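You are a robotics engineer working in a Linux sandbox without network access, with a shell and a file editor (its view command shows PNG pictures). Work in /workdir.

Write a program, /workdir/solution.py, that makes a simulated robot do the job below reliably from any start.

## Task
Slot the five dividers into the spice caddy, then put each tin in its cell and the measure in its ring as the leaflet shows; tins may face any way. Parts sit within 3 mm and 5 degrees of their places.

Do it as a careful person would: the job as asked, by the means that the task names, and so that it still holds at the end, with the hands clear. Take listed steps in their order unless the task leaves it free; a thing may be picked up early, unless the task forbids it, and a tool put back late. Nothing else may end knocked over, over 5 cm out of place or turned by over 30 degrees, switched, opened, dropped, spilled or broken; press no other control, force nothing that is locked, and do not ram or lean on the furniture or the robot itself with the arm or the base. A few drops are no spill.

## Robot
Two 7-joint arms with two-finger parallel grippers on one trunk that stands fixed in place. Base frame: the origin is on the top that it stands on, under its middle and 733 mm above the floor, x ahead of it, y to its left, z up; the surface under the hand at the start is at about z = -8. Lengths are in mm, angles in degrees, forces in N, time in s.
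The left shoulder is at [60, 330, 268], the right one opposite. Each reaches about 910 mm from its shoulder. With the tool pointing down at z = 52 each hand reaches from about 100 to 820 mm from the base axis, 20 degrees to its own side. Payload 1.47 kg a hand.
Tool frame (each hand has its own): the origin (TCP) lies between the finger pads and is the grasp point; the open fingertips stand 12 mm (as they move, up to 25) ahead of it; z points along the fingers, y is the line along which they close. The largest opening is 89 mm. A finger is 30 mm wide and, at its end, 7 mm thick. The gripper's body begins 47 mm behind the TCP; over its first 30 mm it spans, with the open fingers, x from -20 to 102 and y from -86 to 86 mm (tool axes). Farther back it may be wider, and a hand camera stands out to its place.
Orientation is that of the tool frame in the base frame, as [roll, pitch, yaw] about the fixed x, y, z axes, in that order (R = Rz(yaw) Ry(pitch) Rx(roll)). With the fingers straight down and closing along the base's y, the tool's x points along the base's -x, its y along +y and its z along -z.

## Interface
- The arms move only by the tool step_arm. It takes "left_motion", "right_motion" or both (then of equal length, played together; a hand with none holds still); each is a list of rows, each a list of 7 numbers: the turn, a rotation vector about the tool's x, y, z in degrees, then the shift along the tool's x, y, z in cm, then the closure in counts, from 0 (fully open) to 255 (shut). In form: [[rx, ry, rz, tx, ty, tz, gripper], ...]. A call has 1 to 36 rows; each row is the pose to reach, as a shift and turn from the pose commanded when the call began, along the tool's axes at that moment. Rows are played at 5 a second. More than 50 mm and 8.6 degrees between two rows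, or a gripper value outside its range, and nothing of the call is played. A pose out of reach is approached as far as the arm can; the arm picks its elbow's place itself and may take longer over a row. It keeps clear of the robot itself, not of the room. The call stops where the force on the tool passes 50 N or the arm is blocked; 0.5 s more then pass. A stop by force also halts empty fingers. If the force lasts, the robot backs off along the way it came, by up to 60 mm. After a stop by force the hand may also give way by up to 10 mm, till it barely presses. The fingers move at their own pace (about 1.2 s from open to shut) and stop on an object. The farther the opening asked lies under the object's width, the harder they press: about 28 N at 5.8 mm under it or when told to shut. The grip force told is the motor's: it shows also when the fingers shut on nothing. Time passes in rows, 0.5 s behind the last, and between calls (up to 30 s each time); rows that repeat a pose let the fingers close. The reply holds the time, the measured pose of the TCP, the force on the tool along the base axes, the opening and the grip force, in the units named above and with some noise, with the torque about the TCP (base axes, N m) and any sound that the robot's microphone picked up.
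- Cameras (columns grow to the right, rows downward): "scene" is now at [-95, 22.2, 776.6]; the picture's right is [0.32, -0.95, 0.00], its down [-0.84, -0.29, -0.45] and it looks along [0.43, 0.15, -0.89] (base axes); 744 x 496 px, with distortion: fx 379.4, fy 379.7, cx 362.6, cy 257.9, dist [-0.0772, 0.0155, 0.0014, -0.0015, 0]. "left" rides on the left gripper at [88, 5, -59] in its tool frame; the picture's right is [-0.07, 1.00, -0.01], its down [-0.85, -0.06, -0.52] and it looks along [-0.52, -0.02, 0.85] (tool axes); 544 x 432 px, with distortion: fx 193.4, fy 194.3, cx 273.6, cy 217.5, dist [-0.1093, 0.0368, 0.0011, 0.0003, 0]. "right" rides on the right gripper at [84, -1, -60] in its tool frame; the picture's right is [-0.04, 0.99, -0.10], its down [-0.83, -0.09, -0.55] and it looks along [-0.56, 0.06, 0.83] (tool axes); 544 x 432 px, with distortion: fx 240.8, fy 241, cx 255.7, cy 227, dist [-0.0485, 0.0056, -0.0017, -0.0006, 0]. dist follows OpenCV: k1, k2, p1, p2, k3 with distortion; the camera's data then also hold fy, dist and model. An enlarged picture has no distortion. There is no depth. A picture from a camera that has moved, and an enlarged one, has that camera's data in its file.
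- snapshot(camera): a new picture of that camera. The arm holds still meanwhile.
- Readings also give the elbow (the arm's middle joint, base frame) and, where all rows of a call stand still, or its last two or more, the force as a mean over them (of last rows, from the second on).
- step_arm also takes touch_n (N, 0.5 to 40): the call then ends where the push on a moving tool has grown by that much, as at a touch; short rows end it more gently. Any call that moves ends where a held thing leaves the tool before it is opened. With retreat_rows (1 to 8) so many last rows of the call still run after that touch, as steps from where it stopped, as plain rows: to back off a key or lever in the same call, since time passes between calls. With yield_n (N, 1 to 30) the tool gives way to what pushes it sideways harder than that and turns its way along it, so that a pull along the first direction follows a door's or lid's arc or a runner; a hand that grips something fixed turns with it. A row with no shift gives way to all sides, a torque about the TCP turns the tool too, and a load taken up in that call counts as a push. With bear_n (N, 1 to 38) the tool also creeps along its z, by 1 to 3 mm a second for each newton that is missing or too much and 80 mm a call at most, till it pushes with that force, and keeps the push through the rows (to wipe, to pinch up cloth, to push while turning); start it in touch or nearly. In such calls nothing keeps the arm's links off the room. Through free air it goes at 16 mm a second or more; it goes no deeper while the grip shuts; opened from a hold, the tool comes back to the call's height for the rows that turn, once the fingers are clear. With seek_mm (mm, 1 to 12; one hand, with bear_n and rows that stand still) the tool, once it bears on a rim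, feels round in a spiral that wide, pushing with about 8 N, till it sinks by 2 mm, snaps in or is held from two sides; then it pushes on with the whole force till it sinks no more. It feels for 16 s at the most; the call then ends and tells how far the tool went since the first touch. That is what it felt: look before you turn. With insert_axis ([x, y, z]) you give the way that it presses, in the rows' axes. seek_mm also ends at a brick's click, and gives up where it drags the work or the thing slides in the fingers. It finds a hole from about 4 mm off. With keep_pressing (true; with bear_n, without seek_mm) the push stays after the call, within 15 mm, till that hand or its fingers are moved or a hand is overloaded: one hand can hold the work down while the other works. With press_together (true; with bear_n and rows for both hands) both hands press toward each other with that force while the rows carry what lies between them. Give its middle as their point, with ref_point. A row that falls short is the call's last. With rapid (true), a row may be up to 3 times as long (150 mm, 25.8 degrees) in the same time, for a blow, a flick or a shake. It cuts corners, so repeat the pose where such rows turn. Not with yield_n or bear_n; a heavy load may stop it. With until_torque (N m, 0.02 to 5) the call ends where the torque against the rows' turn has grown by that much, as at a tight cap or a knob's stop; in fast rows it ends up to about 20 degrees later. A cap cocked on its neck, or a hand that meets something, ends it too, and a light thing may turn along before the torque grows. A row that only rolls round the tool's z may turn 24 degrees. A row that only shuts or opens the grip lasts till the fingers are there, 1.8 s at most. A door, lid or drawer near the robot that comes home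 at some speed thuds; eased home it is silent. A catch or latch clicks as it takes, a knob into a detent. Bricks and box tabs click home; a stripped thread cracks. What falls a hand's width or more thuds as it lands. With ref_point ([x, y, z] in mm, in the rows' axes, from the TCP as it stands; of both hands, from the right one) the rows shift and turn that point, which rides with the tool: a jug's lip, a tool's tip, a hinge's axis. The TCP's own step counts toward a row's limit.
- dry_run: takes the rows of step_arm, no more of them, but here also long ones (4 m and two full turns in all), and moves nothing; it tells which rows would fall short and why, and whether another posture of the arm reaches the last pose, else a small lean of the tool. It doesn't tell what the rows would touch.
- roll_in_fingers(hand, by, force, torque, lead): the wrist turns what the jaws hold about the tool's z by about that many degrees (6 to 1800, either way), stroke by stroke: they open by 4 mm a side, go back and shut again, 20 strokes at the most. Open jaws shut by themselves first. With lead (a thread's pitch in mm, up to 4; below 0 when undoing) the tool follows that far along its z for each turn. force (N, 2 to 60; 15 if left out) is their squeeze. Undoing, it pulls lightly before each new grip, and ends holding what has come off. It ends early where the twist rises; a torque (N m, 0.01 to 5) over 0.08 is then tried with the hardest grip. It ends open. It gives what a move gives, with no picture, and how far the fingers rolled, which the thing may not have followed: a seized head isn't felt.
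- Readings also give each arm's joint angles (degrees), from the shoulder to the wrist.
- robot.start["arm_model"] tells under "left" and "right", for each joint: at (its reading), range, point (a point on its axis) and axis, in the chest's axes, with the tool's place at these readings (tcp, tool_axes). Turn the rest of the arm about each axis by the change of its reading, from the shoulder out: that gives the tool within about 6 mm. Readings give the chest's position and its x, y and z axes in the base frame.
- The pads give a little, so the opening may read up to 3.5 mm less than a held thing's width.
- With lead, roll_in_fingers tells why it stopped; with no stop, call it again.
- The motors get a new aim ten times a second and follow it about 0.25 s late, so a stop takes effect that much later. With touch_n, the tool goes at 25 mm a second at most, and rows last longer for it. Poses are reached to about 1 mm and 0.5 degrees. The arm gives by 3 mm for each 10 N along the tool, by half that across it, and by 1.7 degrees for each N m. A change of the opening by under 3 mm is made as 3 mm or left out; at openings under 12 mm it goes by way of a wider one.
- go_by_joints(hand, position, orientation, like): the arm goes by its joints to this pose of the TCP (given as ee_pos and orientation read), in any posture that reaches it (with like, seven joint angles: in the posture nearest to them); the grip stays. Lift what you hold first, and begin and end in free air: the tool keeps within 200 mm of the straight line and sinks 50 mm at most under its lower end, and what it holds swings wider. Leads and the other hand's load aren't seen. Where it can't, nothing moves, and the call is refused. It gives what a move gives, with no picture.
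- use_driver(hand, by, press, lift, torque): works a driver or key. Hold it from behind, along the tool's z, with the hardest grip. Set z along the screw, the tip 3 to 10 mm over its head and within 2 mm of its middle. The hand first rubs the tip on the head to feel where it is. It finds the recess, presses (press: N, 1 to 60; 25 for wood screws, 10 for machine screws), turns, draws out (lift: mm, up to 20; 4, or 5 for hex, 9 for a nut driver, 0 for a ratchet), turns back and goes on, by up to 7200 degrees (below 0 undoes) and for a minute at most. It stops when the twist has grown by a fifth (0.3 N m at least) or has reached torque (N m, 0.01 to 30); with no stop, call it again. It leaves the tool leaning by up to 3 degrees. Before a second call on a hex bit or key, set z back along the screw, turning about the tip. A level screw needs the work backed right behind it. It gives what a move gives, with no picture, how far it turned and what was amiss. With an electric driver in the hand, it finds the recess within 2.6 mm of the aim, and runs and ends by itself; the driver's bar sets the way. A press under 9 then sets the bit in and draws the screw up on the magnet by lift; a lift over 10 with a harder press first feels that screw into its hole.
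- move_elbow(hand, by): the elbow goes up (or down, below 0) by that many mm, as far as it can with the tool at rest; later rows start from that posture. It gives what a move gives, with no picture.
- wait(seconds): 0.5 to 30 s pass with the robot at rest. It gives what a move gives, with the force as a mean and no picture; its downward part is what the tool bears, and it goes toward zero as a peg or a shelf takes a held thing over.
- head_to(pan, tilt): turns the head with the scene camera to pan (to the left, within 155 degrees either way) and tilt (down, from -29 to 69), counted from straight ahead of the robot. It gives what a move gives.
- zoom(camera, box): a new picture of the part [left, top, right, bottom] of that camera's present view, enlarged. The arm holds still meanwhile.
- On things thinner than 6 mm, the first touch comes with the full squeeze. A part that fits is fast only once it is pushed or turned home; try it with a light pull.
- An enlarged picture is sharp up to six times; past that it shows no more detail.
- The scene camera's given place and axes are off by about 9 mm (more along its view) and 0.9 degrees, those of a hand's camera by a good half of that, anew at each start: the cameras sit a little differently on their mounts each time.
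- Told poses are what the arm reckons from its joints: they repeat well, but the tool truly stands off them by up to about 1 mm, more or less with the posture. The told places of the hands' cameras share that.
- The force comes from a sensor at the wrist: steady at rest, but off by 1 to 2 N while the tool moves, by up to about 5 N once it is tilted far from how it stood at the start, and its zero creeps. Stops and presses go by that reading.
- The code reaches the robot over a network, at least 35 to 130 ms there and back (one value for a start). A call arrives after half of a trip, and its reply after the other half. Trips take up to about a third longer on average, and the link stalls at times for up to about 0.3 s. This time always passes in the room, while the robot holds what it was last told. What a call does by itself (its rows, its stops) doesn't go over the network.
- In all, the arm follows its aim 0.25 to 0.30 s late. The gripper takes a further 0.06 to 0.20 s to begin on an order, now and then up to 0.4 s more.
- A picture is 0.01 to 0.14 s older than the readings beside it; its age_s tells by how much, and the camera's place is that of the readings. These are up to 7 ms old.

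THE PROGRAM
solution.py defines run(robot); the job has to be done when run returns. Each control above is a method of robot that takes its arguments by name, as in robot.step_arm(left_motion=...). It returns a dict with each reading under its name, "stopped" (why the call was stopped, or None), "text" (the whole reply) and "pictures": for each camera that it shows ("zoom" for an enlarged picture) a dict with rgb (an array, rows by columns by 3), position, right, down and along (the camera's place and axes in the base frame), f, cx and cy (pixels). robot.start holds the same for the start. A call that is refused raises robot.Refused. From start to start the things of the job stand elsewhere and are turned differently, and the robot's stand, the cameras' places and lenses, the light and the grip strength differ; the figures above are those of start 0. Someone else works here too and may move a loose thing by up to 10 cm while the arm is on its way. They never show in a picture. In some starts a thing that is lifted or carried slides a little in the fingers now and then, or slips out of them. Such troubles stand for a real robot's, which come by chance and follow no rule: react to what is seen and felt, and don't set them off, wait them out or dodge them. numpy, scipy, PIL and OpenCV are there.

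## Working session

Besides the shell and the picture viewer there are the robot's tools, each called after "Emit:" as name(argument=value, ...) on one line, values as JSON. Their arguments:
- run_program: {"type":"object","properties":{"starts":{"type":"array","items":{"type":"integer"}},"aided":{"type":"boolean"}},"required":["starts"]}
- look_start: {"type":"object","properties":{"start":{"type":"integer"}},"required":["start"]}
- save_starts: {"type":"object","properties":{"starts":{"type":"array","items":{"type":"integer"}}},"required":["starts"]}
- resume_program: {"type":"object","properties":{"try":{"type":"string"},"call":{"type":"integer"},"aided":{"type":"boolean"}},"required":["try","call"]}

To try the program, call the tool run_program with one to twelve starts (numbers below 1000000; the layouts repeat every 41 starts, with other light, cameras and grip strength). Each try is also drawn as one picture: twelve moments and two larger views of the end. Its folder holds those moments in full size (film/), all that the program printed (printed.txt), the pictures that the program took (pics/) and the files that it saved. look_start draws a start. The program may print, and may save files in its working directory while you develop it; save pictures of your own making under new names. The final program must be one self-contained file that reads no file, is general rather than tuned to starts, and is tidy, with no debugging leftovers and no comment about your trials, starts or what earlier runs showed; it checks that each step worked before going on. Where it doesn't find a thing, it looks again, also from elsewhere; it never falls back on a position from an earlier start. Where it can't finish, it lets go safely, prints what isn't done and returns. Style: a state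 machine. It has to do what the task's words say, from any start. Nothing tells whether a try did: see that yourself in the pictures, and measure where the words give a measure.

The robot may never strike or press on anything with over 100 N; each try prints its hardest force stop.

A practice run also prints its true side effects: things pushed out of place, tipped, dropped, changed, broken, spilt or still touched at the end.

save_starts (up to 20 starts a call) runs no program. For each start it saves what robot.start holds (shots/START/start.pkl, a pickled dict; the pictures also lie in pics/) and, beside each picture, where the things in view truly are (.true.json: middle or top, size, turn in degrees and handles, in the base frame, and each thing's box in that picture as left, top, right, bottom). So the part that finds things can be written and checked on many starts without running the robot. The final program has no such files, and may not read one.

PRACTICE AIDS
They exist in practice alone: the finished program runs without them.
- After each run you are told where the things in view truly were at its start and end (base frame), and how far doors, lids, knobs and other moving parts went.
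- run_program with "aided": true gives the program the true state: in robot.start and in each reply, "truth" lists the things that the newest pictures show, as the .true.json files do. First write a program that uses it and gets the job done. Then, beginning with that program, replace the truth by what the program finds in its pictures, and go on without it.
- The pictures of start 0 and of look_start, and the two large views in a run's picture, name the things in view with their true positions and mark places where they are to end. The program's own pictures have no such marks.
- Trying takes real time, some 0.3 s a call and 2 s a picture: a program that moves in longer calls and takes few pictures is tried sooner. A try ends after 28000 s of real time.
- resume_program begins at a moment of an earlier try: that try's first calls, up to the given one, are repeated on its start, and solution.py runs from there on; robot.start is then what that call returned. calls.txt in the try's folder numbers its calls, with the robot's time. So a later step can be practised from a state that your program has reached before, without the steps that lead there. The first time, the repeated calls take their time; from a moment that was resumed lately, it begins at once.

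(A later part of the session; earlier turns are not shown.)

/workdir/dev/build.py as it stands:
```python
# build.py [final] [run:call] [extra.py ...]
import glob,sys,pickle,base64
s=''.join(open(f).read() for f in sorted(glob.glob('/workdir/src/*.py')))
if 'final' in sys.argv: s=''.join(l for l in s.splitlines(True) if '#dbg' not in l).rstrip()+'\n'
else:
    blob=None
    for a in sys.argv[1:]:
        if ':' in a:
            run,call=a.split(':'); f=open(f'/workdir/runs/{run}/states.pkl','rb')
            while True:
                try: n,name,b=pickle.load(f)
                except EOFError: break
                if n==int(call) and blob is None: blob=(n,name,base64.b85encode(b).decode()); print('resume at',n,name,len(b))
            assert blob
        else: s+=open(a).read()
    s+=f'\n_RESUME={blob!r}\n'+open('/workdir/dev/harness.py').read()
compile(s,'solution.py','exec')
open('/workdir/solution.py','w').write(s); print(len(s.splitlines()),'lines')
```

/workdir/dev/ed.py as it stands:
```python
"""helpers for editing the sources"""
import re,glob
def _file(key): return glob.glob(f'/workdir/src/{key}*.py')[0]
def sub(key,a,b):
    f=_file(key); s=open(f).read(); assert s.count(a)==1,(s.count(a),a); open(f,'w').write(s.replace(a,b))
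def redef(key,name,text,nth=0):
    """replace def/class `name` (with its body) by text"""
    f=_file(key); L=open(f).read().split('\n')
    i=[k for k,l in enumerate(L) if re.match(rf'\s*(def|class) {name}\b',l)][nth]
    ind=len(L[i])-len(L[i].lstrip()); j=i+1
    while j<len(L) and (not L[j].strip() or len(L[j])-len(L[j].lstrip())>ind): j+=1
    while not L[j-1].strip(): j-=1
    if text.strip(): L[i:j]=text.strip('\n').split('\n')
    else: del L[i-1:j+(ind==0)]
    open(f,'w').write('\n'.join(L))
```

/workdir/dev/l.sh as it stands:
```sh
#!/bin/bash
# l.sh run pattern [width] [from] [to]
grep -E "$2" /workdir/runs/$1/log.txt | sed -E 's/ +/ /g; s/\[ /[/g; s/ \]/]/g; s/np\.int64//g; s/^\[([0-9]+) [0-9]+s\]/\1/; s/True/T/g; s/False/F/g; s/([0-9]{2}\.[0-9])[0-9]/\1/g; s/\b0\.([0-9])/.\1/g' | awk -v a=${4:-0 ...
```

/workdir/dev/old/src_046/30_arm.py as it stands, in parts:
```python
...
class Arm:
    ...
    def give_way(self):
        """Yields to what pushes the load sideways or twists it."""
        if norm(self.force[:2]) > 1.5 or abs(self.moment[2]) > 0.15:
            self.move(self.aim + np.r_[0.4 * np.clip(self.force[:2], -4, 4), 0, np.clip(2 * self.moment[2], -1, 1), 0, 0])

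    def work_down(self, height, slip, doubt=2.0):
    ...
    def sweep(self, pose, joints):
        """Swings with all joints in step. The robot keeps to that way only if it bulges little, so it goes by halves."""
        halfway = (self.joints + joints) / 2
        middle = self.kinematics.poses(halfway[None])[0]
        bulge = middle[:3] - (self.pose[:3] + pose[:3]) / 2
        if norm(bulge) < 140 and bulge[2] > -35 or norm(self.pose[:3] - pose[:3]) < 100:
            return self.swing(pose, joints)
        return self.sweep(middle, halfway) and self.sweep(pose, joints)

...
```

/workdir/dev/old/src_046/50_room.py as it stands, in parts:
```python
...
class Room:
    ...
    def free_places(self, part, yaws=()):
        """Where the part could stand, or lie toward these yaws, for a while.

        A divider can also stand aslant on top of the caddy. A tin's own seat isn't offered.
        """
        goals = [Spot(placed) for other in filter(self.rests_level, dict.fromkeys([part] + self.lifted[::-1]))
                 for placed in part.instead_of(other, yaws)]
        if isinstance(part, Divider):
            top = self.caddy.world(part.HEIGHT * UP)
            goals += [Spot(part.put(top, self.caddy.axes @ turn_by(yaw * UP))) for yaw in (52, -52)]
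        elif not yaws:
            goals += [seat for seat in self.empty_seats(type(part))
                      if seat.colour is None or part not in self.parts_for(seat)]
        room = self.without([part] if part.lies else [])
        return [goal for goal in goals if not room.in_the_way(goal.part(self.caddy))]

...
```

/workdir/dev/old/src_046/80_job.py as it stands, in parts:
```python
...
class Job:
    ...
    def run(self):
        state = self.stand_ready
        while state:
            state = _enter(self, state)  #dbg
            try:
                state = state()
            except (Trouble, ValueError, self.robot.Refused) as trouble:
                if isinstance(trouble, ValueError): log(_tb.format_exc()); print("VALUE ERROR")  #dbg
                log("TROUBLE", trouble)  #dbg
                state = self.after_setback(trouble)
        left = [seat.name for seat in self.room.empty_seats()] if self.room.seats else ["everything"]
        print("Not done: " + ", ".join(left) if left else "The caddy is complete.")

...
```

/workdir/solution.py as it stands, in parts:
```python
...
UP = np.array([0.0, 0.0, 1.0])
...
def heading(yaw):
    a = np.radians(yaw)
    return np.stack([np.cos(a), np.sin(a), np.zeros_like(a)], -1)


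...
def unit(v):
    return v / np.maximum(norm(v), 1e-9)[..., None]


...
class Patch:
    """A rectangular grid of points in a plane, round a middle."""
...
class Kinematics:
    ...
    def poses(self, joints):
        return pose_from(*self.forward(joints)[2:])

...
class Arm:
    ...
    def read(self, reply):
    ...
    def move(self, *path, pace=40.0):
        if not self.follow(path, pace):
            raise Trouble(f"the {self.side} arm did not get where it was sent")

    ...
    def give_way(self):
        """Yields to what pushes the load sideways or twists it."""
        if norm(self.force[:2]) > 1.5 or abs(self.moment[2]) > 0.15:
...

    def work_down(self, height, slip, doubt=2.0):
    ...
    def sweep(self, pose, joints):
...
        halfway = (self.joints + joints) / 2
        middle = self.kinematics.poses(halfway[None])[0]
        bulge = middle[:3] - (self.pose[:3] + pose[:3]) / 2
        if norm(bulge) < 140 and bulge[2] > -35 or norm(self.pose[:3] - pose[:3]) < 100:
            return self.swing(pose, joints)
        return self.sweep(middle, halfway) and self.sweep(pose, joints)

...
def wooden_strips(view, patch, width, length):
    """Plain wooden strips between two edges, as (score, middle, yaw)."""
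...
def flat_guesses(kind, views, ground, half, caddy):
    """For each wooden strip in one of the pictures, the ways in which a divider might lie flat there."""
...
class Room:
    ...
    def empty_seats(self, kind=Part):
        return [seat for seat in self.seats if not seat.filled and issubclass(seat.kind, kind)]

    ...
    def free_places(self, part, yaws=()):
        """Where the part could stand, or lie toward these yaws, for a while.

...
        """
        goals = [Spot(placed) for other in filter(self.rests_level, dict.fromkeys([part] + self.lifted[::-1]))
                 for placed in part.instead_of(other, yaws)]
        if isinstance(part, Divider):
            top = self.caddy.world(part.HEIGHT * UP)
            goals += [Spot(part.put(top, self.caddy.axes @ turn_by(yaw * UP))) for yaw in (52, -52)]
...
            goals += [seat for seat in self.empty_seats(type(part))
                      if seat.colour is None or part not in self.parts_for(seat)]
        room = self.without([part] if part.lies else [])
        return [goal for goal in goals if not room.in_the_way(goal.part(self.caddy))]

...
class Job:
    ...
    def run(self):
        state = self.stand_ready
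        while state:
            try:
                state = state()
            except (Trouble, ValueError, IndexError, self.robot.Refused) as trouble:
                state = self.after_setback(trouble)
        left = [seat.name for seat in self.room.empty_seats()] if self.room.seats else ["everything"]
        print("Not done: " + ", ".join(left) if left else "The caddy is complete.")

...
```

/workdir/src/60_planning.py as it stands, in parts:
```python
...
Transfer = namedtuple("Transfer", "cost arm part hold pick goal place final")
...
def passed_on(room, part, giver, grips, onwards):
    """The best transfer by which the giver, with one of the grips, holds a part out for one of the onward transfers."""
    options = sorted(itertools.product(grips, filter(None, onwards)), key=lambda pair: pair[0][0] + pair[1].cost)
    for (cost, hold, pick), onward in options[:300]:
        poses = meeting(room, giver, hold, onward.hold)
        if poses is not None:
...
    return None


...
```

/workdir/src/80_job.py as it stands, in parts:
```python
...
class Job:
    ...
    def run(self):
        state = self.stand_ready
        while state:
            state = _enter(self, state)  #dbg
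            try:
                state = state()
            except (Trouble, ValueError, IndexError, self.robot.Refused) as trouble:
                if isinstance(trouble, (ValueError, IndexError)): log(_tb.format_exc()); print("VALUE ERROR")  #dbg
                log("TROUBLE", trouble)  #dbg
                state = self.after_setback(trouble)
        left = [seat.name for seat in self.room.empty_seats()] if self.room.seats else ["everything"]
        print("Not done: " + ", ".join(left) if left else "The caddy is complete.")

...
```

```bash
cd /workdir && sed -n 151,159p src/40_finding.py; sed -n 194,212p src/40_finding.py; grep -n "return Transfer(cost + onward" -B6 -A2 src/60_planning.py; dev/l.sh 046_start188 "." 130 728 760 | grep -v found
```

```text
def lying_guesses(kind, views, ground, half, caddy):
    """For each blot in the colour of a cylinder's wall, the ways in which one might lie there."""
    patch = Patch(ground + (0.8 * kind.WIDTH + 2) * UP, half, 2)
    wall = blend(views, patch.points, kind.wall_tone)[0]
    middles = [patch.at(column, row) - 0.3 * kind.WIDTH * UP
               for _, column, row in peaks(blur(wall, 4) - blur(wall, 14), 8, 0.12)]
    turns = [lying_toward(yaw) for yaw in range(0, 360, 20)]
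    return [[kind(middle + axes[:, 2] * kind.WALL_DEPTH * caddy.scale, axes, caddy.scale) for axes in turns] for middle in middles]

def flat_guesses(kind, views, ground, half, caddy):
    """For each wooden strip in one of the pictures, the ways in which a divider might lie flat there."""
    def lying(a, b):
        along = unit(b - a)
        top = unit(np.cross(along, UP))
        return kind((a + b + top * kind.HEIGHT * caddy.scale - kind.WIDTH * UP) / 2, np.c_[along, np.cross(top, along), top], caddy.scale)

    found, patch = [], Patch(ground + 25 * UP, half, 2)
    for view in views:
        shares = (ground[2] + np.arange(7.0, 70, 10) - view.place[2]) / (patch.middle - view.place)[2]
        for score, middle, yaw in wooden_strips(view, patch, kind.HEIGHT * caddy.scale + 1, 2 * kind.HALF * caddy.scale):
            ends = [view.place + np.outer(shares, middle + s * kind.HALF * caddy.scale * heading(yaw) - view.place)
                    for s in (1, -1)]
            found.append((score, [lying(a, b) for a, b in itertools.product(*ends)]))
    return [ways for _, ways in sorted(found, key=lambda item: -item[0])[:12]]


def likeliest(ways, views):
    """The three ways for a part to lie that the pictures bear out best at a glance."""
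104-def passed_on(room, part, giver, grips, onwards):
105-    """The best transfer by which the giver, with one of the grips, holds a part out for one of the onward transfers."""
106-    options = sorted(itertools.product(grips, filter(None, onwards)), key=lambda pair: pair[0][0] + pair[1].cost)
107-    for (cost, hold, pick), onward in options[:300]:
108-        poses = meeting(room, giver, hold, onward.hold)
109-        if poses is not None:
110:            return Transfer(cost + onward.cost, giver, part, hold, pick, onward._replace(pick=poses[1]), poses[0], False)
111-    return None
112-
728 stopped right stopped in row 12 (right hand): the force on the tool changed by as much as was asked; the commanded pose now li
728 set_down 
728 down [.42 .03 3.22 -.2 .19 .1]
729 check 
730 identify 196
730 choose 
730 PLAN measure spot right 19.0 F [670.7 -408.9 -139.9 -90. -34. -0.] [601.6 216.3 -128.0 90. 56. -0.]
730 approach 
738 close [.43 -1.27 -.52] 100.3 .24
738 TROUBLE the measure is not where it was
738 recover 
743 caddy [-.32 .2 .18] .0 137 (12,)
743 search 196
753 scanned [670.9 -408.9 -175.4] 3 [0, 0, 0, 0]
759 second look measure [689.8 -385.4 -158.8] 91.2 .99 T
759 identify 197
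759 choose 
759 PLAN measure spot right 19.0 F [689.6 -410.6 -139.6 -89.8 -35.2 .5] [601.6 216.3 -128.0 90. 56. -0.]
759 approach 
```

```bash
cd /workdir && cat > /tmp/e.py <<'E'
exec(open('/workdir/dev/ed.py').read())
sub('30','''            self.move(self.aim + np.r_[0.4 * np.clip(self.force[:2], -4, 4), 0, np.clip(2 * self.moment[2], -1, 1), 0, 0])
''','''            shift, turn = 0.4 * np.clip(self.force[:2], -4, 4), np.clip(2 * self.moment[2], -1, 1)
            self.move(self.aim + np.r_[shift, 0, turn, 0, 0])
''')
sub('30','''"""Swings with all joints in step. The robot keeps to that way only if it bulges little, so it goes by halves."""''',
 '''"""Swings with all joints in step; by halves, as the robot keeps to that way only if it bulges little."""''')
sub('40','''    return [[kind(middle + axes[:, 2] * kind.WALL_DEPTH * caddy.scale, axes, caddy.scale) for axes in turns] for middle in middles]
''','''    return [[kind(middle + axes[:, 2] * kind.WALL_DEPTH * caddy.scale, axes, caddy.scale) for axes in turns]
            for middle in middles]
''')
redef('40','flat_guesses','''def flat_guesses(kind, views, ground, half, caddy):
    """For each wooden strip in one of the pictures, the ways in which a divider might lie flat there."""
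    def lying(a, b):
        along = unit(b - a)
        top = unit(np.cross(along, UP))
        return kind((a + b + top * height - kind.WIDTH * UP) / 2, np.c_[along, np.cross(top, along), top], caddy.scale)

    height, length = kind.HEIGHT * caddy.scale, 2 * kind.HALF * caddy.scale
    found, patch = [], Patch(ground + 25 * UP, half, 2)
    for view in views:
        shares = (ground[2] + np.arange(7.0, 70, 10) - view.place[2]) / (patch.middle - view.place)[2]
        for score, middle, yaw in wooden_strips(view, patch, height + 1, length):
            ends = [view.place + np.outer(shares, middle + s * length / 2 * heading(yaw) - view.place) for s in (1, -1)]
            found.append((score, [lying(a, b) for a, b in itertools.product(*ends)]))
    return [ways for _, ways in sorted(found, key=lambda item: -item[0])[:12]]
''')
sub('60','''            return Transfer(cost + onward.cost, giver, part, hold, pick, onward._replace(pick=poses[1]), poses[0], False)
''','''            giving, taking = poses
            return Transfer(cost + onward.cost, giver, part, hold, pick, onward._replace(pick=taking), giving, False)
''')
sub('50','''        A divider can also stand aslant on top of the caddy. A tin's own seat isn't offered.
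''','''        A divider can also stand aslant on top of the caddy; once all are in, a tin can stand in another's cell.
''')
sub('50','''        elif not yaws:
''','''        elif not yaws and not self.empty_seats(Divider):
''')
sub('80','(Trouble, ValueError, self.robot.Refused)','(Trouble, ValueError, IndexError, self.robot.Refused)')
sub('80','isinstance(trouble, ValueError)','isinstance(trouble, (ValueError, IndexError))')
E
python3 /tmp/e.py; grep -n "def meeting" -A28 src/60_planning.py | tail -14; python3 dev/build.py final; python3 dev/lint.py; grep -n -i -E "trial|earlier|start [0-9]|debug|TODO|#[^ ]" solution.py | head; grep -n "print(" solution.py
```

```text
95-            joints = [arm.kinematics.solve([pose])[0] for arm, pose in zip((giver, taker), pair)]
96-            (middles, radii), (others, _) = giver.kinematics.balls(joints[0]), taker.kinematics.balls(joints[1])
97-            gap = np.min(norm(middles[0, :, None] - others[0]) - radii[:, None] - radii)
98-            cost = np.abs(np.array(joints)[:, 0, [4, 6]]).max() + pair[0, 2] / 5 - min(gap, 120)
99-            if gap > 40 and cost < best[0]:
100-                best = cost, pair
101-    return best[1]
102-
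103-
104-def passed_on(room, part, giver, grips, onwards):
105-    """The best transfer by which the giver, with one of the grips, holds a part out for one of the onward transfers."""
106-    options = sorted(itertools.product(grips, filter(None, onwards)), key=lambda pair: pair[0][0] + pair[1].cost)
107-    for (cost, hold, pick), onward in options[:300]:
108-        poses = meeting(room, giver, hold, onward.hold)
2461 lines
unused arg instead_of yaws
unused arg part caddy
LEFT 1451     def reopen(self, seat, part):
LEFT 2390                 room.reopen(seat, seen)
LEFT 2395                 room.reopen(*tins[i])
2081:        print("Not done: " + ", ".join(left) if left else "The caddy is complete.")
2086:            print(f"Giving up: {trouble}.")
```

Emit:
run_program(starts=[4137,4138,4140,4113,4136,4131])

```text
start 4137: the program ran to its end; ended at 1166 s after 770 calls; force stops 0; side effects: none; picture: runs/048_start4137/film.png
truly, at the start (base frame, mm): bamboo spice caddy middle [650.0, -93.0, -164.0], turned -170.0 degrees; long caddy divider middle [685.0, -565.0, -165.0], turned 7.0 degrees; long caddy divider middle [679.0, -519.0, -165.0], turned -162.0 degrees; short caddy divider middle [664.0, -451.0, -165.0], turned 6.0 degrees; short caddy divider middle [668.0, -426.0, -165.0], turned 7.0 degrees; short caddy divider middle [674.0, -386.0, -165.0], turned 2.0 degrees; caraway tin middle [510.0, 261.0, -151.0], turned 36.0 degrees; cayenne tin middle [511.0, 111.0, -151.0], turned -90.0 degrees; cinnamon tin middle [453.0, 106.0, -151.0], turned -36.0 degrees; fennel tin middle [640.0, 203.0, -151.0], turned -48.0 degrees; garlic tin middle [397.0, 253.0, -151.0], turned 60.0 degrees; juniper tin middle [752.0, 275.0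, -155.0], turned -46.0 degrees; nigella tin middle [565.0, 281.0, -151.0], turned 73.0 degrees; oregano tin middle [583.0, 192.0, -151.0], turned 115.0 degrees; paprika tin middle [523.0, 174.0, -151.0], turned -54.0 degrees; poppy tin middle [619.0, 313.0, -151.0], turned -12.0 degrees
truly, at the end (base frame, mm): bamboo spice caddy middle [650.0, -93.0, -164.0], turned -170.0 degrees; long caddy divider middle [664.0, -58.0, -159.0], turned 10.0 degrees; long caddy divider middle [675.0, -119.0, -159.0], turned -170.0 degrees; short caddy divider middle [608.0, -100.0, -159.0], turned 100.0 degrees; short caddy divider middle [669.0, -88.0, -159.0], turned 100.0 degrees; short caddy divider middle [731.0, -78.0, -159.0], turned -80.0 degrees; caraway tin middle [774.0, -133.0, -144.0], turned 1.0 degrees; cayenne tin middle [712.0, -145.0, -144.0], turned -107.0 degrees; cinnamon tin middle [650.0, -155.0, -144.0], turned -108.0 degrees; fennel tin middle [589.0, -168.0, -144.0], turned 159.0 degrees; garlic tin middle [763.0, -72.0, -144.0], turned 115.0 degrees; juniper tin middle [701.0, -83.0, -144.0], turned -14.0 degrees; nigella tin middle [640.0, -95.0, -144.0], turned 143.0 degrees; oregano tin middle [578.0, -106.0, -144.0], turned 88.0 degrees; paprika tin middle [750.0, -12.0, -144.0], turned -104.0 degrees; poppy tin middle [690.0, -22.0, -144.0], turned 51.0 degrees
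The caddy is complete.

start 4138: the program ran to its end; ended at 1181 s after 813 calls; force stops 0; side effects: none; picture: runs/048_start4138/film.png
truly, at the start (base frame, mm): bamboo spice caddy middle [574.0, 20.0, -166.0], turned -12.0 degrees; long caddy divider middle [564.0, -453.0, -167.0], turned 2.0 degrees; long caddy divider middle [563.0, -410.0, -167.0], turned -166.0 degrees; short caddy divider middle [561.0, -367.0, -167.0], turned 2.0 degrees; short caddy divider middle [560.0, -324.0, -167.0], turned 172.0 degrees; short caddy divider middle [570.0, -283.0, -167.0], turned -9.0 degrees; caraway tin middle [383.0, 207.0, -153.0], turned -159.0 degrees; cayenne tin middle [390.0, 293.0, -153.0], turned 73.0 degrees; cinnamon tin middle [555.0, 218.0, -153.0], turned -36.0 degrees; fennel tin middle [733.0, 232.0, -157.0], turned -74.0 degrees; garlic tin middle [588.0, 291.0, -153.0], turned -23.0 degrees; juniper tin middle [721.0, 308.0, -157.0], turned 90.0 degrees; nigella tin middle [607.0, 402.0, -153.0], turned 162.0 degrees; oregano tin middle [416.0, 373.0, -153.0], turned -23.0 degrees; paprika tin middle [476.0, 295.0, -153.0], turned 166.0 degrees; poppy tin middle [487.0, 207.0, -153.0], turned 153.0 degrees
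truly, at the end (base frame, mm): bamboo spice caddy middle [575.0, 20.0, -166.0], turned -12.0 degrees; long caddy divider middle [563.0, 53.0, -161.0], turned -12.0 degrees; long caddy divider middle [551.0, -3.0, -161.0], turned 168.0 degrees; short caddy divider middle [557.0, 25.0, -161.0], turned 78.0 degrees; short caddy divider middle [501.0, 37.0, -161.0], turned -102.0 degrees; short caddy divider middle [613.0, 13.0, -161.0], turned 78.0 degrees; caraway tin middle [484.0, 99.0, -147.0], turned -179.0 degrees; cayenne tin middle [541.0, 86.0, -147.0], turned 30.0 degrees; cinnamon tin middle [598.0, 74.0, -147.0], turned -55.0 degrees; fennel tin middle [653.0, 62.0, -147.0], turned -93.0 degrees; garlic tin middle [472.0, 42.0, -147.0], turned 18.0 degrees; juniper tin middle [529.0, 31.0, -147.0], turned 33.0 degrees; nigella tin middle [584.0, 18.0, -147.0], turned 98.0 degrees; oregano tin middle [641.0, 6.0, -147.0], turned -118.0 degrees; paprika tin middle [460.0, -14.0, -147.0], turned -124.0 degrees; poppy tin middle [516.0, -26.0, -147.0], turned 134.0 degrees
The caddy is complete.

start 4140: the program ran to its end; ended at 1139 s after 781 calls; force stops 0; side effects: none; picture: runs/048_start4140/film.png
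truly, at the start (base frame, mm): bamboo spice caddy middle [578.0, -173.0, -164.0], turned 6.0 degrees; long caddy divider middle [603.0, -581.0, -165.0], turned 172.0 degrees; long caddy divider middle [601.0, -538.0, -165.0], turned 3.0 degrees; short caddy divider middle [600.0, -496.0, -165.0], turned 3.0 degrees; short caddy divider middle [598.0, -435.0, -165.0], turned 5.0 degrees; short caddy divider middle [602.0, -400.0, -165.0], turned 3.0 degrees; caraway tin middle [457.0, 185.0, -151.0], turned -152.0 degrees; cayenne tin middle [745.0, 274.0, -155.0], turned -14.0 degrees; cinnamon tin middle [403.0, 173.0, -151.0], turned 84.0 degrees; fennel tin middle [435.0, 247.0, -151.0], turned -82.0 degrees; garlic tin middle [558.0, 100.0, -151.0], turned -98.0 degrees; juniper tin middle [615.0, 111.0, -151.0], turned -7.0 degrees; nigella tin middle [380.0, 239.0, -151.0], turned -55.0 degrees; oregano tin middle [533.0, 172.0, -151.0], turned 175.0 degrees; paprika tin middle [531.0, 283.0, -151.0], turned -160.0 degrees; poppy tin middle [416.0, 98.0, -151.0], turned -161.0 degrees
truly, at the end (base frame, mm): bamboo spice caddy middle [579.0, -172.0, -164.0], turned 5.0 degrees; long caddy divider middle [558.0, -145.0, -159.0], turned -175.0 degrees; long caddy divider middle [563.0, -202.0, -159.0], turned 5.0 degrees; short caddy divider middle [617.0, -168.0, -159.0], turned 95.0 degrees; short caddy divider middle [505.0, -178.0, -159.0], turned 95.0 degrees; short caddy divider middle [560.0, -173.0, -159.0], turned 95.0 degrees; caraway tin middle [472.0, -126.0, -146.0], turned -153.0 degrees; cayenne tin middle [528.0, -120.0, -146.0], turned -31.0 degrees; cinnamon tin middle [584.0, -114.0, -146.0], turned 82.0 degrees; fennel tin middle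 [641.0, -108.0, -146.0], turned -84.0 degrees; garlic tin middle [477.0, -182.0, -146.0], turned -116.0 degrees; juniper tin middle [533.0, -176.0, -146.0], turned -31.0 degrees; nigella tin middle [589.0, -171.0, -146.0], turned -65.0 degrees; oregano tin middle [645.0, -166.0, -146.0], turned -172.0 degrees; paprika tin middle [482.0, -238.0, -146.0], turned 168.0 degrees; poppy tin middle [538.0, -233.0, -146.0], turned -163.0 degrees
The caddy is complete.

start 4113: the program ran to its end; ended at 1223 s after 814 calls; force stops 0; side effects: none; picture: runs/048_start4113/film.png
truly, at the start (base frame, mm): bamboo spice caddy middle [275.0, 112.0, 12.0], turned -171.0 degrees; long caddy divider middle [302.0, 549.0, 11.0], turned 179.0 degrees; long caddy divider middle [302.0, 506.0, 11.0], turned 179.0 degrees; short caddy divider middle [301.0, 462.0, 11.0], turned 179.0 degrees; short caddy divider middle [304.0, 425.0, 11.0], turned -176.0 degrees; short caddy divider middle [292.0, 392.0, 11.0], turned -175.0 degrees; caraway tin middle [195.0, -361.0, 33.0], turned 49.0 degrees; cayenne tin middle [302.0, -296.0, 25.0], turned -95.0 degrees; cinnamon tin middle [430.0, -144.0, 25.0], turned -141.0 degrees; fennel tin middle [216.0, -127.0, 25.0], turned -49.0 degrees; garlic tin middle [299.0, -153.0, 25.0], turned 59.0 degrees; juniper tin middle [40.0, -219.0, 21.0], turned 45.0 degrees; nigella tin middle [382.0, -211.0, 25.0], turned 72.0 degrees; oregano tin middle [460.0, -312.0, 25.0], turned 77.0 degrees; paprika tin middle [228.0, -234.0, 25.0], turned -97.0 degrees; poppy tin middle [312.0, -217.0, 25.0], turned -11.0 degrees
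truly, at the end (base frame, mm): bamboo spice caddy middle [276.0, 112.0, 12.0], turned -171.0 degrees; long caddy divider middle [290.0, 143.0, 17.0], turned -171.0 degrees; long caddy divider middle [299.0, 86.0, 17.0], turned -171.0 degrees; short caddy divider middle [353.0, 123.0, 17.0], turned 99.0 degrees; short caddy divider middle [237.0, 105.0, 17.0], turned 99.0 degrees; short caddy divider middle [295.0, 114.0, 17.0], turned 99.0 degrees; caraway tin middle [390.0, 72.0, 31.0], turned 140.0 degrees; cayenne tin middle [333.0, 61.0, 31.0], turned -50.0 degrees; cinnamon tin middle [276.0, 53.0, 31.0], turned -109.0 degrees; fennel tin middle [217.0, 43.0, 31.0], turned -6.0 degrees; garlic tin middle [382.0, 128.0, 31.0], turned 68.0 degrees; juniper tin middle [324.0, 120.0, 31.0], turned 25.0 degrees; nigella tin middle [265.0, 111.0, 31.0], turned 118.0 degrees; oregano tin middle [208.0, 101.0, 31.0], turned 154.0 degrees; paprika tin middle [372.0, 186.0, 31.0], turned -148.0 degrees; poppy tin middle [314.0, 177.0, 31.0], turned 21.0 degrees
The caddy is complete.

start 4136: the program ran to its end; ended at 1087 s after 738 calls; force stops 0; side effects: none; picture: runs/048_start4136/film.png
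truly, at the start (base frame, mm): bamboo spice caddy middle [280.0, 213.0, 15.0], turned 177.0 degrees; long caddy divider middle [328.0, 624.0, 14.0], turned 175.0 degrees; long caddy divider middle [323.0, 600.0, 14.0], turned 173.0 degrees; short caddy divider middle [321.0, 538.0, 14.0], turned 164.0 degrees; short caddy divider middle [324.0, 476.0, 14.0], turned 175.0 degrees; short caddy divider middle [307.0, 426.0, 14.0], turned 166.0 degrees; caraway tin middle [455.0, -74.0, 28.0], turned 108.0 degrees; cayenne tin middle [138.0, -216.0, 24.0], turned 74.0 degrees; cinnamon tin middle [207.0, -33.0, 28.0], turned -161.0 degrees; fennel tin middle [268.0, -35.0, 28.0], turned 68.0 degrees; garlic tin middle [446.0, -184.0, 28.0], turned 60.0 degrees; juniper tin middle [374.0, -198.0, 28.0], turned 38.0 degrees; nigella tin middle [277.0, -225.0, 28.0], turned 167.0 degrees; oregano tin middle [201.0, -110.0, 28.0], turned -29.0 degrees; paprika tin middle [102.0, -73.0, 24.0], turned -56.0 degrees; poppy tin middle [352.0, -138.0, 28.0], turned 40.0 degrees
truly, at the end (base frame, mm): bamboo spice caddy middle [281.0, 213.0, 15.0], turned 177.0 degrees; long caddy divider middle [297.0, 183.0, 20.0], turned 177.0 degrees; long caddy divider middle [301.0, 240.0, 20.0], turned 177.0 degrees; short caddy divider middle [242.0, 214.0, 20.0], turned 87.0 degrees; short caddy divider middle [357.0, 208.0, 20.0], turned 87.0 degrees; short caddy divider middle [299.0, 211.0, 20.0], turned 87.0 degrees; caraway tin middle [383.0, 149.0, 33.0], turned 104.0 degrees; cayenne tin middle [325.0, 153.0, 33.0], turned 63.0 degrees; cinnamon tin middle [268.0, 156.0, 33.0], turned -172.0 degrees; fennel tin middle [210.0, 160.0, 33.0], turned 60.0 degrees; garlic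 tin middle [386.0, 207.0, 33.0], turned 94.0 degrees; juniper tin middle [328.0, 210.0, 33.0], turned 102.0 degrees; nigella tin middle [271.0, 214.0, 33.0], turned -174.0 degrees; oregano tin middle [214.0, 217.0, 33.0], turned -55.0 degrees; paprika tin middle [388.0, 263.0, 33.0], turned 31.0 degrees; poppy tin middle [332.0, 268.0, 33.0], turned 52.0 degrees
The caddy is complete.

start 4131: the program ran to its end; ended at 1110 s after 794 calls; force stops 0; side effects: none; picture: runs/048_start4131/film.png
truly, at the start (base frame, mm): bamboo spice caddy middle [516.0, -67.0, -158.0], turned 174.0 degrees; long caddy divider middle [536.0, -448.0, -159.0], turned -4.0 degrees; long caddy divider middle [523.0, -408.0, -159.0], turned 1.0 degrees; short caddy divider middle [522.0, -362.0, -159.0], turned 1.0 degrees; short caddy divider middle [521.0, -316.0, -159.0], turned 1.0 degrees; short caddy divider middle [520.0, -270.0, -159.0], turned 1.0 degrees; caraway tin middle [455.0, 158.0, -144.0], turned -135.0 degrees; cayenne tin middle [433.0, 238.0, -144.0], turned -120.0 degrees; cinnamon tin middle [504.0, 352.0, -144.0], turned 35.0 degrees; fennel tin middle [386.0, 326.0, -144.0], turned 79.0 degrees; garlic tin middle [397.0, 159.0, -144.0], turned -95.0 degrees; juniper tin middle [617.0, 191.0, -144.0], turned 154.0 degrees; nigella tin middle [731.0, 113.0, -148.0], turned 43.0 degrees; oregano tin middle [607.0, 312.0, -144.0], turned -113.0 degrees; paprika tin middle [595.0, 248.0, -144.0], turned 99.0 degrees; poppy tin middle [533.0, 253.0, -144.0], turned -27.0 degrees
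truly, at the end (base frame, mm): bamboo spice caddy middle [516.0, -66.0, -158.0], turned 174.0 degrees; long caddy divider middle [539.0, -38.0, -152.0], turned -6.0 degrees; long caddy divider middle [533.0, -99.0, -152.0], turned -6.0 degrees; short caddy divider middle [597.0, -75.0, -152.0], turned 84.0 degrees; short caddy divider middle [536.0, -68.0, -152.0], turned 84.0 degrees; short caddy divider middle [476.0, -61.0, -152.0], turned 84.0 degrees; caraway tin middle [621.0, -139.0, -138.0], turned -149.0 degrees; cayenne tin middle [560.0, -132.0, -138.0], turned -104.0 degrees; cinnamon tin middle [500.0, -126.0, -138.0], turned -1.0 degrees; fennel tin middle [439.0, -119.0, -138.0], turned -10.0 degrees; garlic tin middle [626.0, -78.0, -138.0], turned -50.0 degrees; juniper tin middle [567.0, -71.0, -138.0], turned 140.0 degrees; nigella tin middle [506.0, -66.0, -138.0], turned 7.0 degrees; oregano tin middle [445.0, -59.0, -138.0], turned 159.0 degrees; paprika tin middle [634.0, -17.0, -138.0], turned 48.0 degrees; poppy tin middle [573.0, -12.0, -138.0], turned -70.0 degrees
The caddy is complete.
```

Emit:
run_program(starts=[8201,8203,8216,8227,8234,8239])

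```text
start 8201: the program ran to its end; ended at 1193 s after 871 calls; force stops 0; side effects: none; picture: runs/049_start8201/film.png
truly, at the start (base frame, mm): bamboo spice caddy middle [310.0, 263.0, 17.0], turned 153.0 degrees; long caddy divider middle [490.0, 679.0, 16.0], turned 165.0 degrees; long caddy divider middle [491.0, 613.0, 16.0], turned 167.0 degrees; short caddy divider middle [466.0, 589.0, 16.0], turned 165.0 degrees; short caddy divider middle [453.0, 544.0, 16.0], turned 165.0 degrees; short caddy divider middle [429.0, 518.0, 16.0], turned 165.0 degrees; caraway tin middle [411.0, -61.0, 31.0], turned 108.0 degrees; cayenne tin middle [330.0, -142.0, 31.0], turned 58.0 degrees; cinnamon tin middle [355.0, 7.0, 31.0], turned -178.0 degrees; fennel tin middle [108.0, 98.0, 27.0], turned 179.0 degrees; garlic tin middle [393.0, -169.0, 31.0], turned -153.0 degrees; juniper tin middle [292.0, 41.0, 31.0], turned -150.0 degrees; oregano tin middle [339.0, -57.0, 31.0], turned -37.0 degrees; paprika tin middle [430.0, 1.0, 31.0], turned -10.0 degrees; poppy tin middle [240.0, -47.0, 31.0], turned -57.0 degrees; sumac tin middle [243.0, -136.0, 31.0], turned -154.0 degrees
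truly, at the end (base frame, mm): bamboo spice caddy middle [310.0, 264.0, 17.0], turned 153.0 degrees; long caddy divider middle [343.0, 282.0, 22.0], turned 153.0 degrees; long caddy divider middle [314.0, 227.0, 22.0], turned 153.0 degrees; short caddy divider middle [384.0, 226.0, 22.0], turned -117.0 degrees; short caddy divider middle [329.0, 255.0, 22.0], turned -117.0 degrees; short caddy divider middle [274.0, 284.0, 22.0], turned -117.0 degrees; caraway tin middle [383.0, 157.0, 37.0], turned 126.0 degrees; cayenne tin middle [328.0, 185.0, 37.0], turned 46.0 degrees; cinnamon tin middle [272.0, 213.0, 37.0], turned -160.0 degrees; fennel tin middle [218.0, 241.0, 37.0], turned 137.0 degrees; garlic tin middle [411.0, 212.0, 37.0], turned -121.0 degrees; juniper tin middle [357.0, 240.0, 37.0], turned 168.0 degrees; nigella tin middle [301.0, 269.0, 37.0], turned 101.0 degrees; oregano tin middle [246.0, 298.0, 37.0], turned -56.0 degrees; paprika tin middle [440.0, 267.0, 37.0], turned 43.0 degrees; poppy tin middle [384.0, 296.0, 37.0], turned 29.0 degrees
The caddy is complete.

start 8203: the program ran to its end; ended at 1089 s after 753 calls; force stops 0; side effects: none; picture: runs/049_start8203/film.png
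truly, at the start (base frame, mm): bamboo spice caddy middle [320.0, 39.0, 12.0], turned 152.0 degrees; long caddy divider middle [274.0, 436.0, 11.0], turned 177.0 degrees; long caddy divider middle [288.0, 374.0, 11.0], turned -177.0 degrees; short caddy divider middle [277.0, 346.0, 11.0], turned -175.0 degrees; short caddy divider middle [313.0, 308.0, 11.0], turned -165.0 degrees; short caddy divider middle [311.0, 270.0, 11.0], turned -170.0 degrees; caraway tin middle [395.0, -409.0, 25.0], turned 25.0 degrees; cayenne tin middle [291.0, -257.0, 25.0], turned 135.0 degrees; cinnamon tin middle [512.0, -178.0, 25.0], turned -20.0 degrees; fennel tin middle [380.0, -210.0, 25.0], turned 9.0 degrees; garlic tin middle [454.0, -272.0, 25.0], turned -142.0 degrees; juniper tin middle [179.0, -241.0, 20.0], turned -175.0 degrees; nigella tin middle [460.0, -375.0, 25.0], turned -151.0 degrees; oregano tin middle [325.0, -387.0, 25.0], turned -145.0 degrees; paprika tin middle [448.0, -213.0, 25.0], turned -132.0 degrees; poppy tin middle [546.0, -320.0, 25.0], turned -167.0 degrees
truly, at the end (base frame, mm): bamboo spice caddy middle [320.0, 39.0, 12.0], turned 152.0 degrees; long caddy divider middle [323.0, 6.0, 17.0], turned 152.0 degrees; long caddy divider middle [350.0, 56.0, 17.0], turned 152.0 degrees; short caddy divider middle [286.0, 57.0, 17.0], turned 62.0 degrees; short caddy divider middle [387.0, 4.0, 17.0], turned -118.0 degrees; short caddy divider middle [337.0, 31.0, 17.0], turned -118.0 degrees; caraway tin middle [386.0, -59.0, 30.0], turned 79.0 degrees; cayenne tin middle [335.0, -33.0, 30.0], turned 152.0 degrees; cinnamon tin middle [285.0, -7.0, 30.0], turned -55.0 degrees; fennel tin middle [235.0, 21.0, 30.0], turned -4.0 degrees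; garlic tin middle [412.0, -9.0, 30.0], turned -163.0 degrees; juniper tin middle [362.0, 18.0, 30.0], turned -106.0 degrees; nigella tin middle [312.0, 45.0, 30.0], turned -127.0 degrees; oregano tin middle [262.0, 72.0, 30.0], turned -16.0 degrees; paprika tin middle [439.0, 41.0, 30.0], turned -100.0 degrees; poppy tin middle [389.0, 69.0, 30.0], turned -31.0 degrees
The caddy is complete.

start 8216: the program ran to its end; ended at 1202 s after 799 calls; force stops 0; side effects: none; picture: runs/049_start8216/film.png
truly, at the start (base frame, mm): bamboo spice caddy middle [237.0, 103.0, 15.0], turned 156.0 degrees; long caddy divider middle [318.0, 485.0, 14.0], turned 172.0 degrees; long caddy divider middle [306.0, 459.0, 14.0], turned -7.0 degrees; short caddy divider middle [301.0, 415.0, 14.0], turned 173.0 degrees; short caddy divider middle [295.0, 371.0, 14.0], turned 173.0 degrees; short caddy divider middle [289.0, 326.0, 14.0], turned 173.0 degrees; caraway tin middle [392.0, -361.0, 28.0], turned 2.0 degrees; cayenne tin middle [327.0, -350.0, 28.0], turned -79.0 degrees; cinnamon tin middle [168.0, -279.0, 28.0], turned 57.0 degrees; fennel tin middle [341.0, -259.0, 28.0], turned -133.0 degrees; garlic tin middle [399.0, -271.0, 28.0], turned 114.0 degrees; juniper tin middle [332.0, -169.0, 28.0], turned -151.0 degrees; nigella tin middle [240.0, -336.0, 28.0], turned 0.0 degrees; oregano tin middle [256.0, -191.0, 28.0], turned -2.0 degrees; paprika tin middle [76.0, -217.0, 23.0], turned 124.0 degrees; poppy tin middle [394.0, -174.0, 28.0], turned -145.0 degrees
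truly, at the end (base frame, mm): bamboo spice caddy middle [237.0, 102.0, 15.0], turned 156.0 degrees; long caddy divider middle [266.0, 121.0, 20.0], turned 155.0 degrees; long caddy divider middle [242.0, 67.0, 20.0], turned -25.0 degrees; short caddy divider middle [200.0, 118.0, 20.0], turned 65.0 degrees; short caddy divider middle [254.0, 94.0, 20.0], turned 66.0 degrees; short caddy divider middle [309.0, 69.0, 20.0], turned 66.0 degrees; caraway tin middle [311.0, 4.0, 33.0], turned 60.0 degrees; cayenne tin middle [257.0, 29.0, 33.0], turned -59.0 degrees; cinnamon tin middle [203.0, 53.0, 33.0], turned -12.0 degrees; fennel tin middle [148.0, 78.0, 33.0], turned -60.0 degrees; garlic tin middle [336.0, 58.0, 33.0], turned 165.0 degrees; juniper tin middle [281.0, 83.0, 33.0], turned -162.0 degrees; nigella tin middle [228.0, 106.0, 33.0], turned -70.0 degrees; oregano tin middle [172.0, 132.0, 33.0], turned 3.0 degrees; paprika tin middle [360.0, 111.0, 33.0], turned 107.0 degrees; poppy tin middle [306.0, 136.0, 33.0], turned -80.0 degrees
The caddy is complete.

start 8227: the program ran to its end; ended at 1024 s after 752 calls; force stops 0; side effects: none; picture: runs/049_start8227/film.png
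truly, at the start (base frame, mm): bamboo spice caddy middle [521.0, -21.0, -158.0], turned 85.0 degrees; long caddy divider middle [492.0, -468.0, -159.0], turned -5.0 degrees; long caddy divider middle [496.0, -395.0, -159.0], turned 4.0 degrees; short caddy divider middle [497.0, -367.0, -159.0], turned 0.0 degrees; short caddy divider middle [473.0, -315.0, -159.0], turned -13.0 degrees; short caddy divider middle [497.0, -271.0, -159.0], turned 169.0 degrees; caraway tin middle [466.0, 304.0, -144.0], turned -104.0 degrees; cayenne tin middle [763.0, 371.0, -148.0], turned -27.0 degrees; cinnamon tin middle [526.0, 287.0, -144.0], turned 179.0 degrees; fennel tin middle [397.0, 217.0, -144.0], turned 162.0 degrees; garlic tin middle [468.0, 218.0, -144.0], turned -127.0 degrees; juniper tin middle [706.0, 276.0, -148.0], turned -65.0 degrees; nigella tin middle [743.0, 193.0, -148.0], turned 114.0 degrees; oregano tin middle [531.0, 187.0, -144.0], turned -35.0 degrees; paprika tin middle [408.0, 285.0, -144.0], turned 76.0 degrees; poppy tin middle [461.0, 386.0, -144.0], turned 102.0 degrees
truly, at the end (base frame, mm): bamboo spice caddy middle [521.0, -21.0, -158.0], turned 85.0 degrees; long caddy divider middle [551.0, -44.0, -152.0], turned 85.0 degrees; long caddy divider middle [488.0, -38.0, -152.0], turned 85.0 degrees; short caddy divider middle [520.0, -41.0, -152.0], turned -5.0 degrees; short caddy divider middle [514.0, -105.0, -152.0], turned -5.0 degrees; short caddy divider middle [526.0, 22.0, -152.0], turned 175.0 degrees; caraway tin middle [448.0, -131.0, -138.0], turned -154.0 degrees; cayenne tin middle [453.0, -67.0, -138.0], turned -93.0 degrees; cinnamon tin middle [459.0, -4.0, -138.0], turned 122.0 degrees; fennel tin middle [465.0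, 60.0, -138.0], turned 172.0 degrees; garlic tin middle [511.0, -136.0, -138.0], turned 138.0 degrees; juniper tin middle [516.0, -73.0, -138.0], turned -107.0 degrees; nigella tin middle [523.0, -10.0, -138.0], turned 79.0 degrees; oregano tin middle [528.0, 54.0, -138.0], turned -41.0 degrees; paprika tin middle [573.0, -141.0, -138.0], turned 33.0 degrees; poppy tin middle [579.0, -79.0, -138.0], turned 134.0 degrees
The caddy is complete.

start 8234: the program ran to its end; ended at 1263 s after 867 calls; force stops 0; side effects: none; picture: runs/049_start8234/film.png
truly, at the start (base frame, mm): bamboo spice caddy middle [578.0, -42.0, -165.0], turned -6.0 degrees; long caddy divider middle [541.0, -452.0, -166.0], turned 9.0 degrees; long caddy divider middle [525.0, -386.0, -166.0], turned 11.0 degrees; short caddy divider middle [527.0, -360.0, -166.0], turned 9.0 degrees; short caddy divider middle [509.0, -322.0, -166.0], turned 22.0 degrees; short caddy divider middle [513.0, -269.0, -166.0], turned 9.0 degrees; caraway tin middle [456.0, 257.0, -152.0], turned -129.0 degrees; cayenne tin middle [553.0, 432.0, -152.0], turned -23.0 degrees; cinnamon tin middle [425.0, 410.0, -152.0], turned -15.0 degrees; fennel tin middle [516.0, 245.0, -152.0], turned 49.0 degrees; garlic tin middle [369.0, 235.0, -152.0], turned 157.0 degrees; juniper tin middle [511.0, 318.0, -152.0], turned 53.0 degrees; nigella tin middle [734.0, 390.0, -156.0], turned -34.0 degrees; oregano tin middle [588.0, 244.0, -152.0], turned 85.0 degrees; paprika tin middle [756.0, 262.0, -156.0], turned -105.0 degrees; poppy tin middle [457.0, 342.0, -152.0], turned -19.0 degrees
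truly, at the end (base frame, mm): bamboo spice caddy middle [578.0, -42.0, -165.0], turned -6.0 degrees; long caddy divider middle [562.0, -9.0, -160.0], turned -6.0 degrees; long caddy divider middle [555.0, -71.0, -160.0], turned -6.0 degrees; short caddy divider middle [620.0, -46.0, -160.0], turned 84.0 degrees; short caddy divider middle [497.0, -33.0, -160.0], turned 84.0 degrees; short caddy divider middle [558.0, -39.0, -160.0], turned 84.0 degrees; caraway tin middle [473.0, 31.0, -146.0], turned -157.0 degrees; cayenne tin middle [535.0, 25.0, -146.0], turned -73.0 degrees; cinnamon tin middle [596.0, 18.0, -146.0], turned -59.0 degrees; fennel tin middle [658.0, 12.0, -146.0], turned 21.0 degrees; garlic tin middle [467.0, -30.0, -146.0], turned 136.0 degrees; juniper tin middle [528.0, -37.0, -146.0], turned 10.0 degrees; nigella tin middle [589.0, -44.0, -146.0], turned -92.0 degrees; oregano tin middle [651.0, -50.0, -146.0], turned 34.0 degrees; paprika tin middle [460.0, -93.0, -146.0], turned -148.0 degrees; poppy tin middle [522.0, -99.0, -146.0], turned -67.0 degrees
The caddy is complete.

start 8239: the program ran to its end; ended at 1233 s after 847 calls; force stops 0; side effects: none; picture: runs/049_start8239/film.png
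truly, at the start (base frame, mm): bamboo spice caddy middle [527.0, -9.0, -159.0], turned -98.0 degrees; long caddy divider middle [480.0, -467.0, -160.0], turned -6.0 degrees; long caddy divider middle [460.0, -393.0, -160.0], turned -4.0 degrees; short caddy divider middle [479.0, -354.0, -160.0], turned -9.0 degrees; short caddy divider middle [475.0, -307.0, -160.0], turned -9.0 degrees; short caddy divider middle [496.0, -243.0, -160.0], turned 172.0 degrees; caraway tin middle [559.0, 303.0, -146.0], turned 73.0 degrees; cayenne tin middle [586.0, 219.0, -146.0], turned 60.0 degrees; cinnamon tin middle [485.0, 402.0, -146.0], turned -139.0 degrees; fennel tin middle [422.0, 314.0, -146.0], turned -93.0 degrees; garlic tin middle [424.0, 378.0, -146.0], turned 49.0 degrees; juniper tin middle [734.0, 236.0, -150.0], turned 145.0 degrees; nigella tin middle [417.0, 247.0, -146.0], turned -132.0 degrees; oregano tin middle [500.0, 334.0, -146.0], turned -123.0 degrees; paprika tin middle [615.0, 422.0, -146.0], turned 33.0 degrees; poppy tin middle [650.0, 334.0, -146.0], turned 49.0 degrees
truly, at the end (base frame, mm): bamboo spice caddy middle [592.0, -6.0, -159.0], turned -96.0 degrees; long caddy divider middle [625.0, 11.0, -154.0], turned 84.0 degrees; long caddy divider middle [564.0, 18.0, -154.0], turned 84.0 degrees; short caddy divider middle [594.0, 14.0, -154.0], turned -6.0 degrees; short caddy divider middle [588.0, -48.0, -154.0], turned -6.0 degrees; short caddy divider middle [601.0, 76.0, -154.0], turned -7.0 degrees; caraway tin middle [667.0, 100.0, -139.0], turned 6.0 degrees; cayenne tin middle [660.0, 37.0, -139.0], turned 16.0 degrees; cinnamon tin middle [653.0, -24.0, -139.0], turned 72.0 degrees; fennel tin middle [647.0, -86.0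, -139.0], turned 148.0 degrees; garlic tin middle [605.0, 106.0, -139.0], turned -10.0 degrees; juniper tin middle [598.0, 45.0, -139.0], turned 97.0 degrees; nigella tin middle [591.0, -16.0, -139.0], turned -153.0 degrees; oregano tin middle [584.0, -79.0, -139.0], turned -130.0 degrees; paprika tin middle [544.0, 114.0, -139.0], turned -26.0 degrees; poppy tin middle [537.0, 52.0, -139.0], turned -2.0 degrees
The caddy is complete.
```

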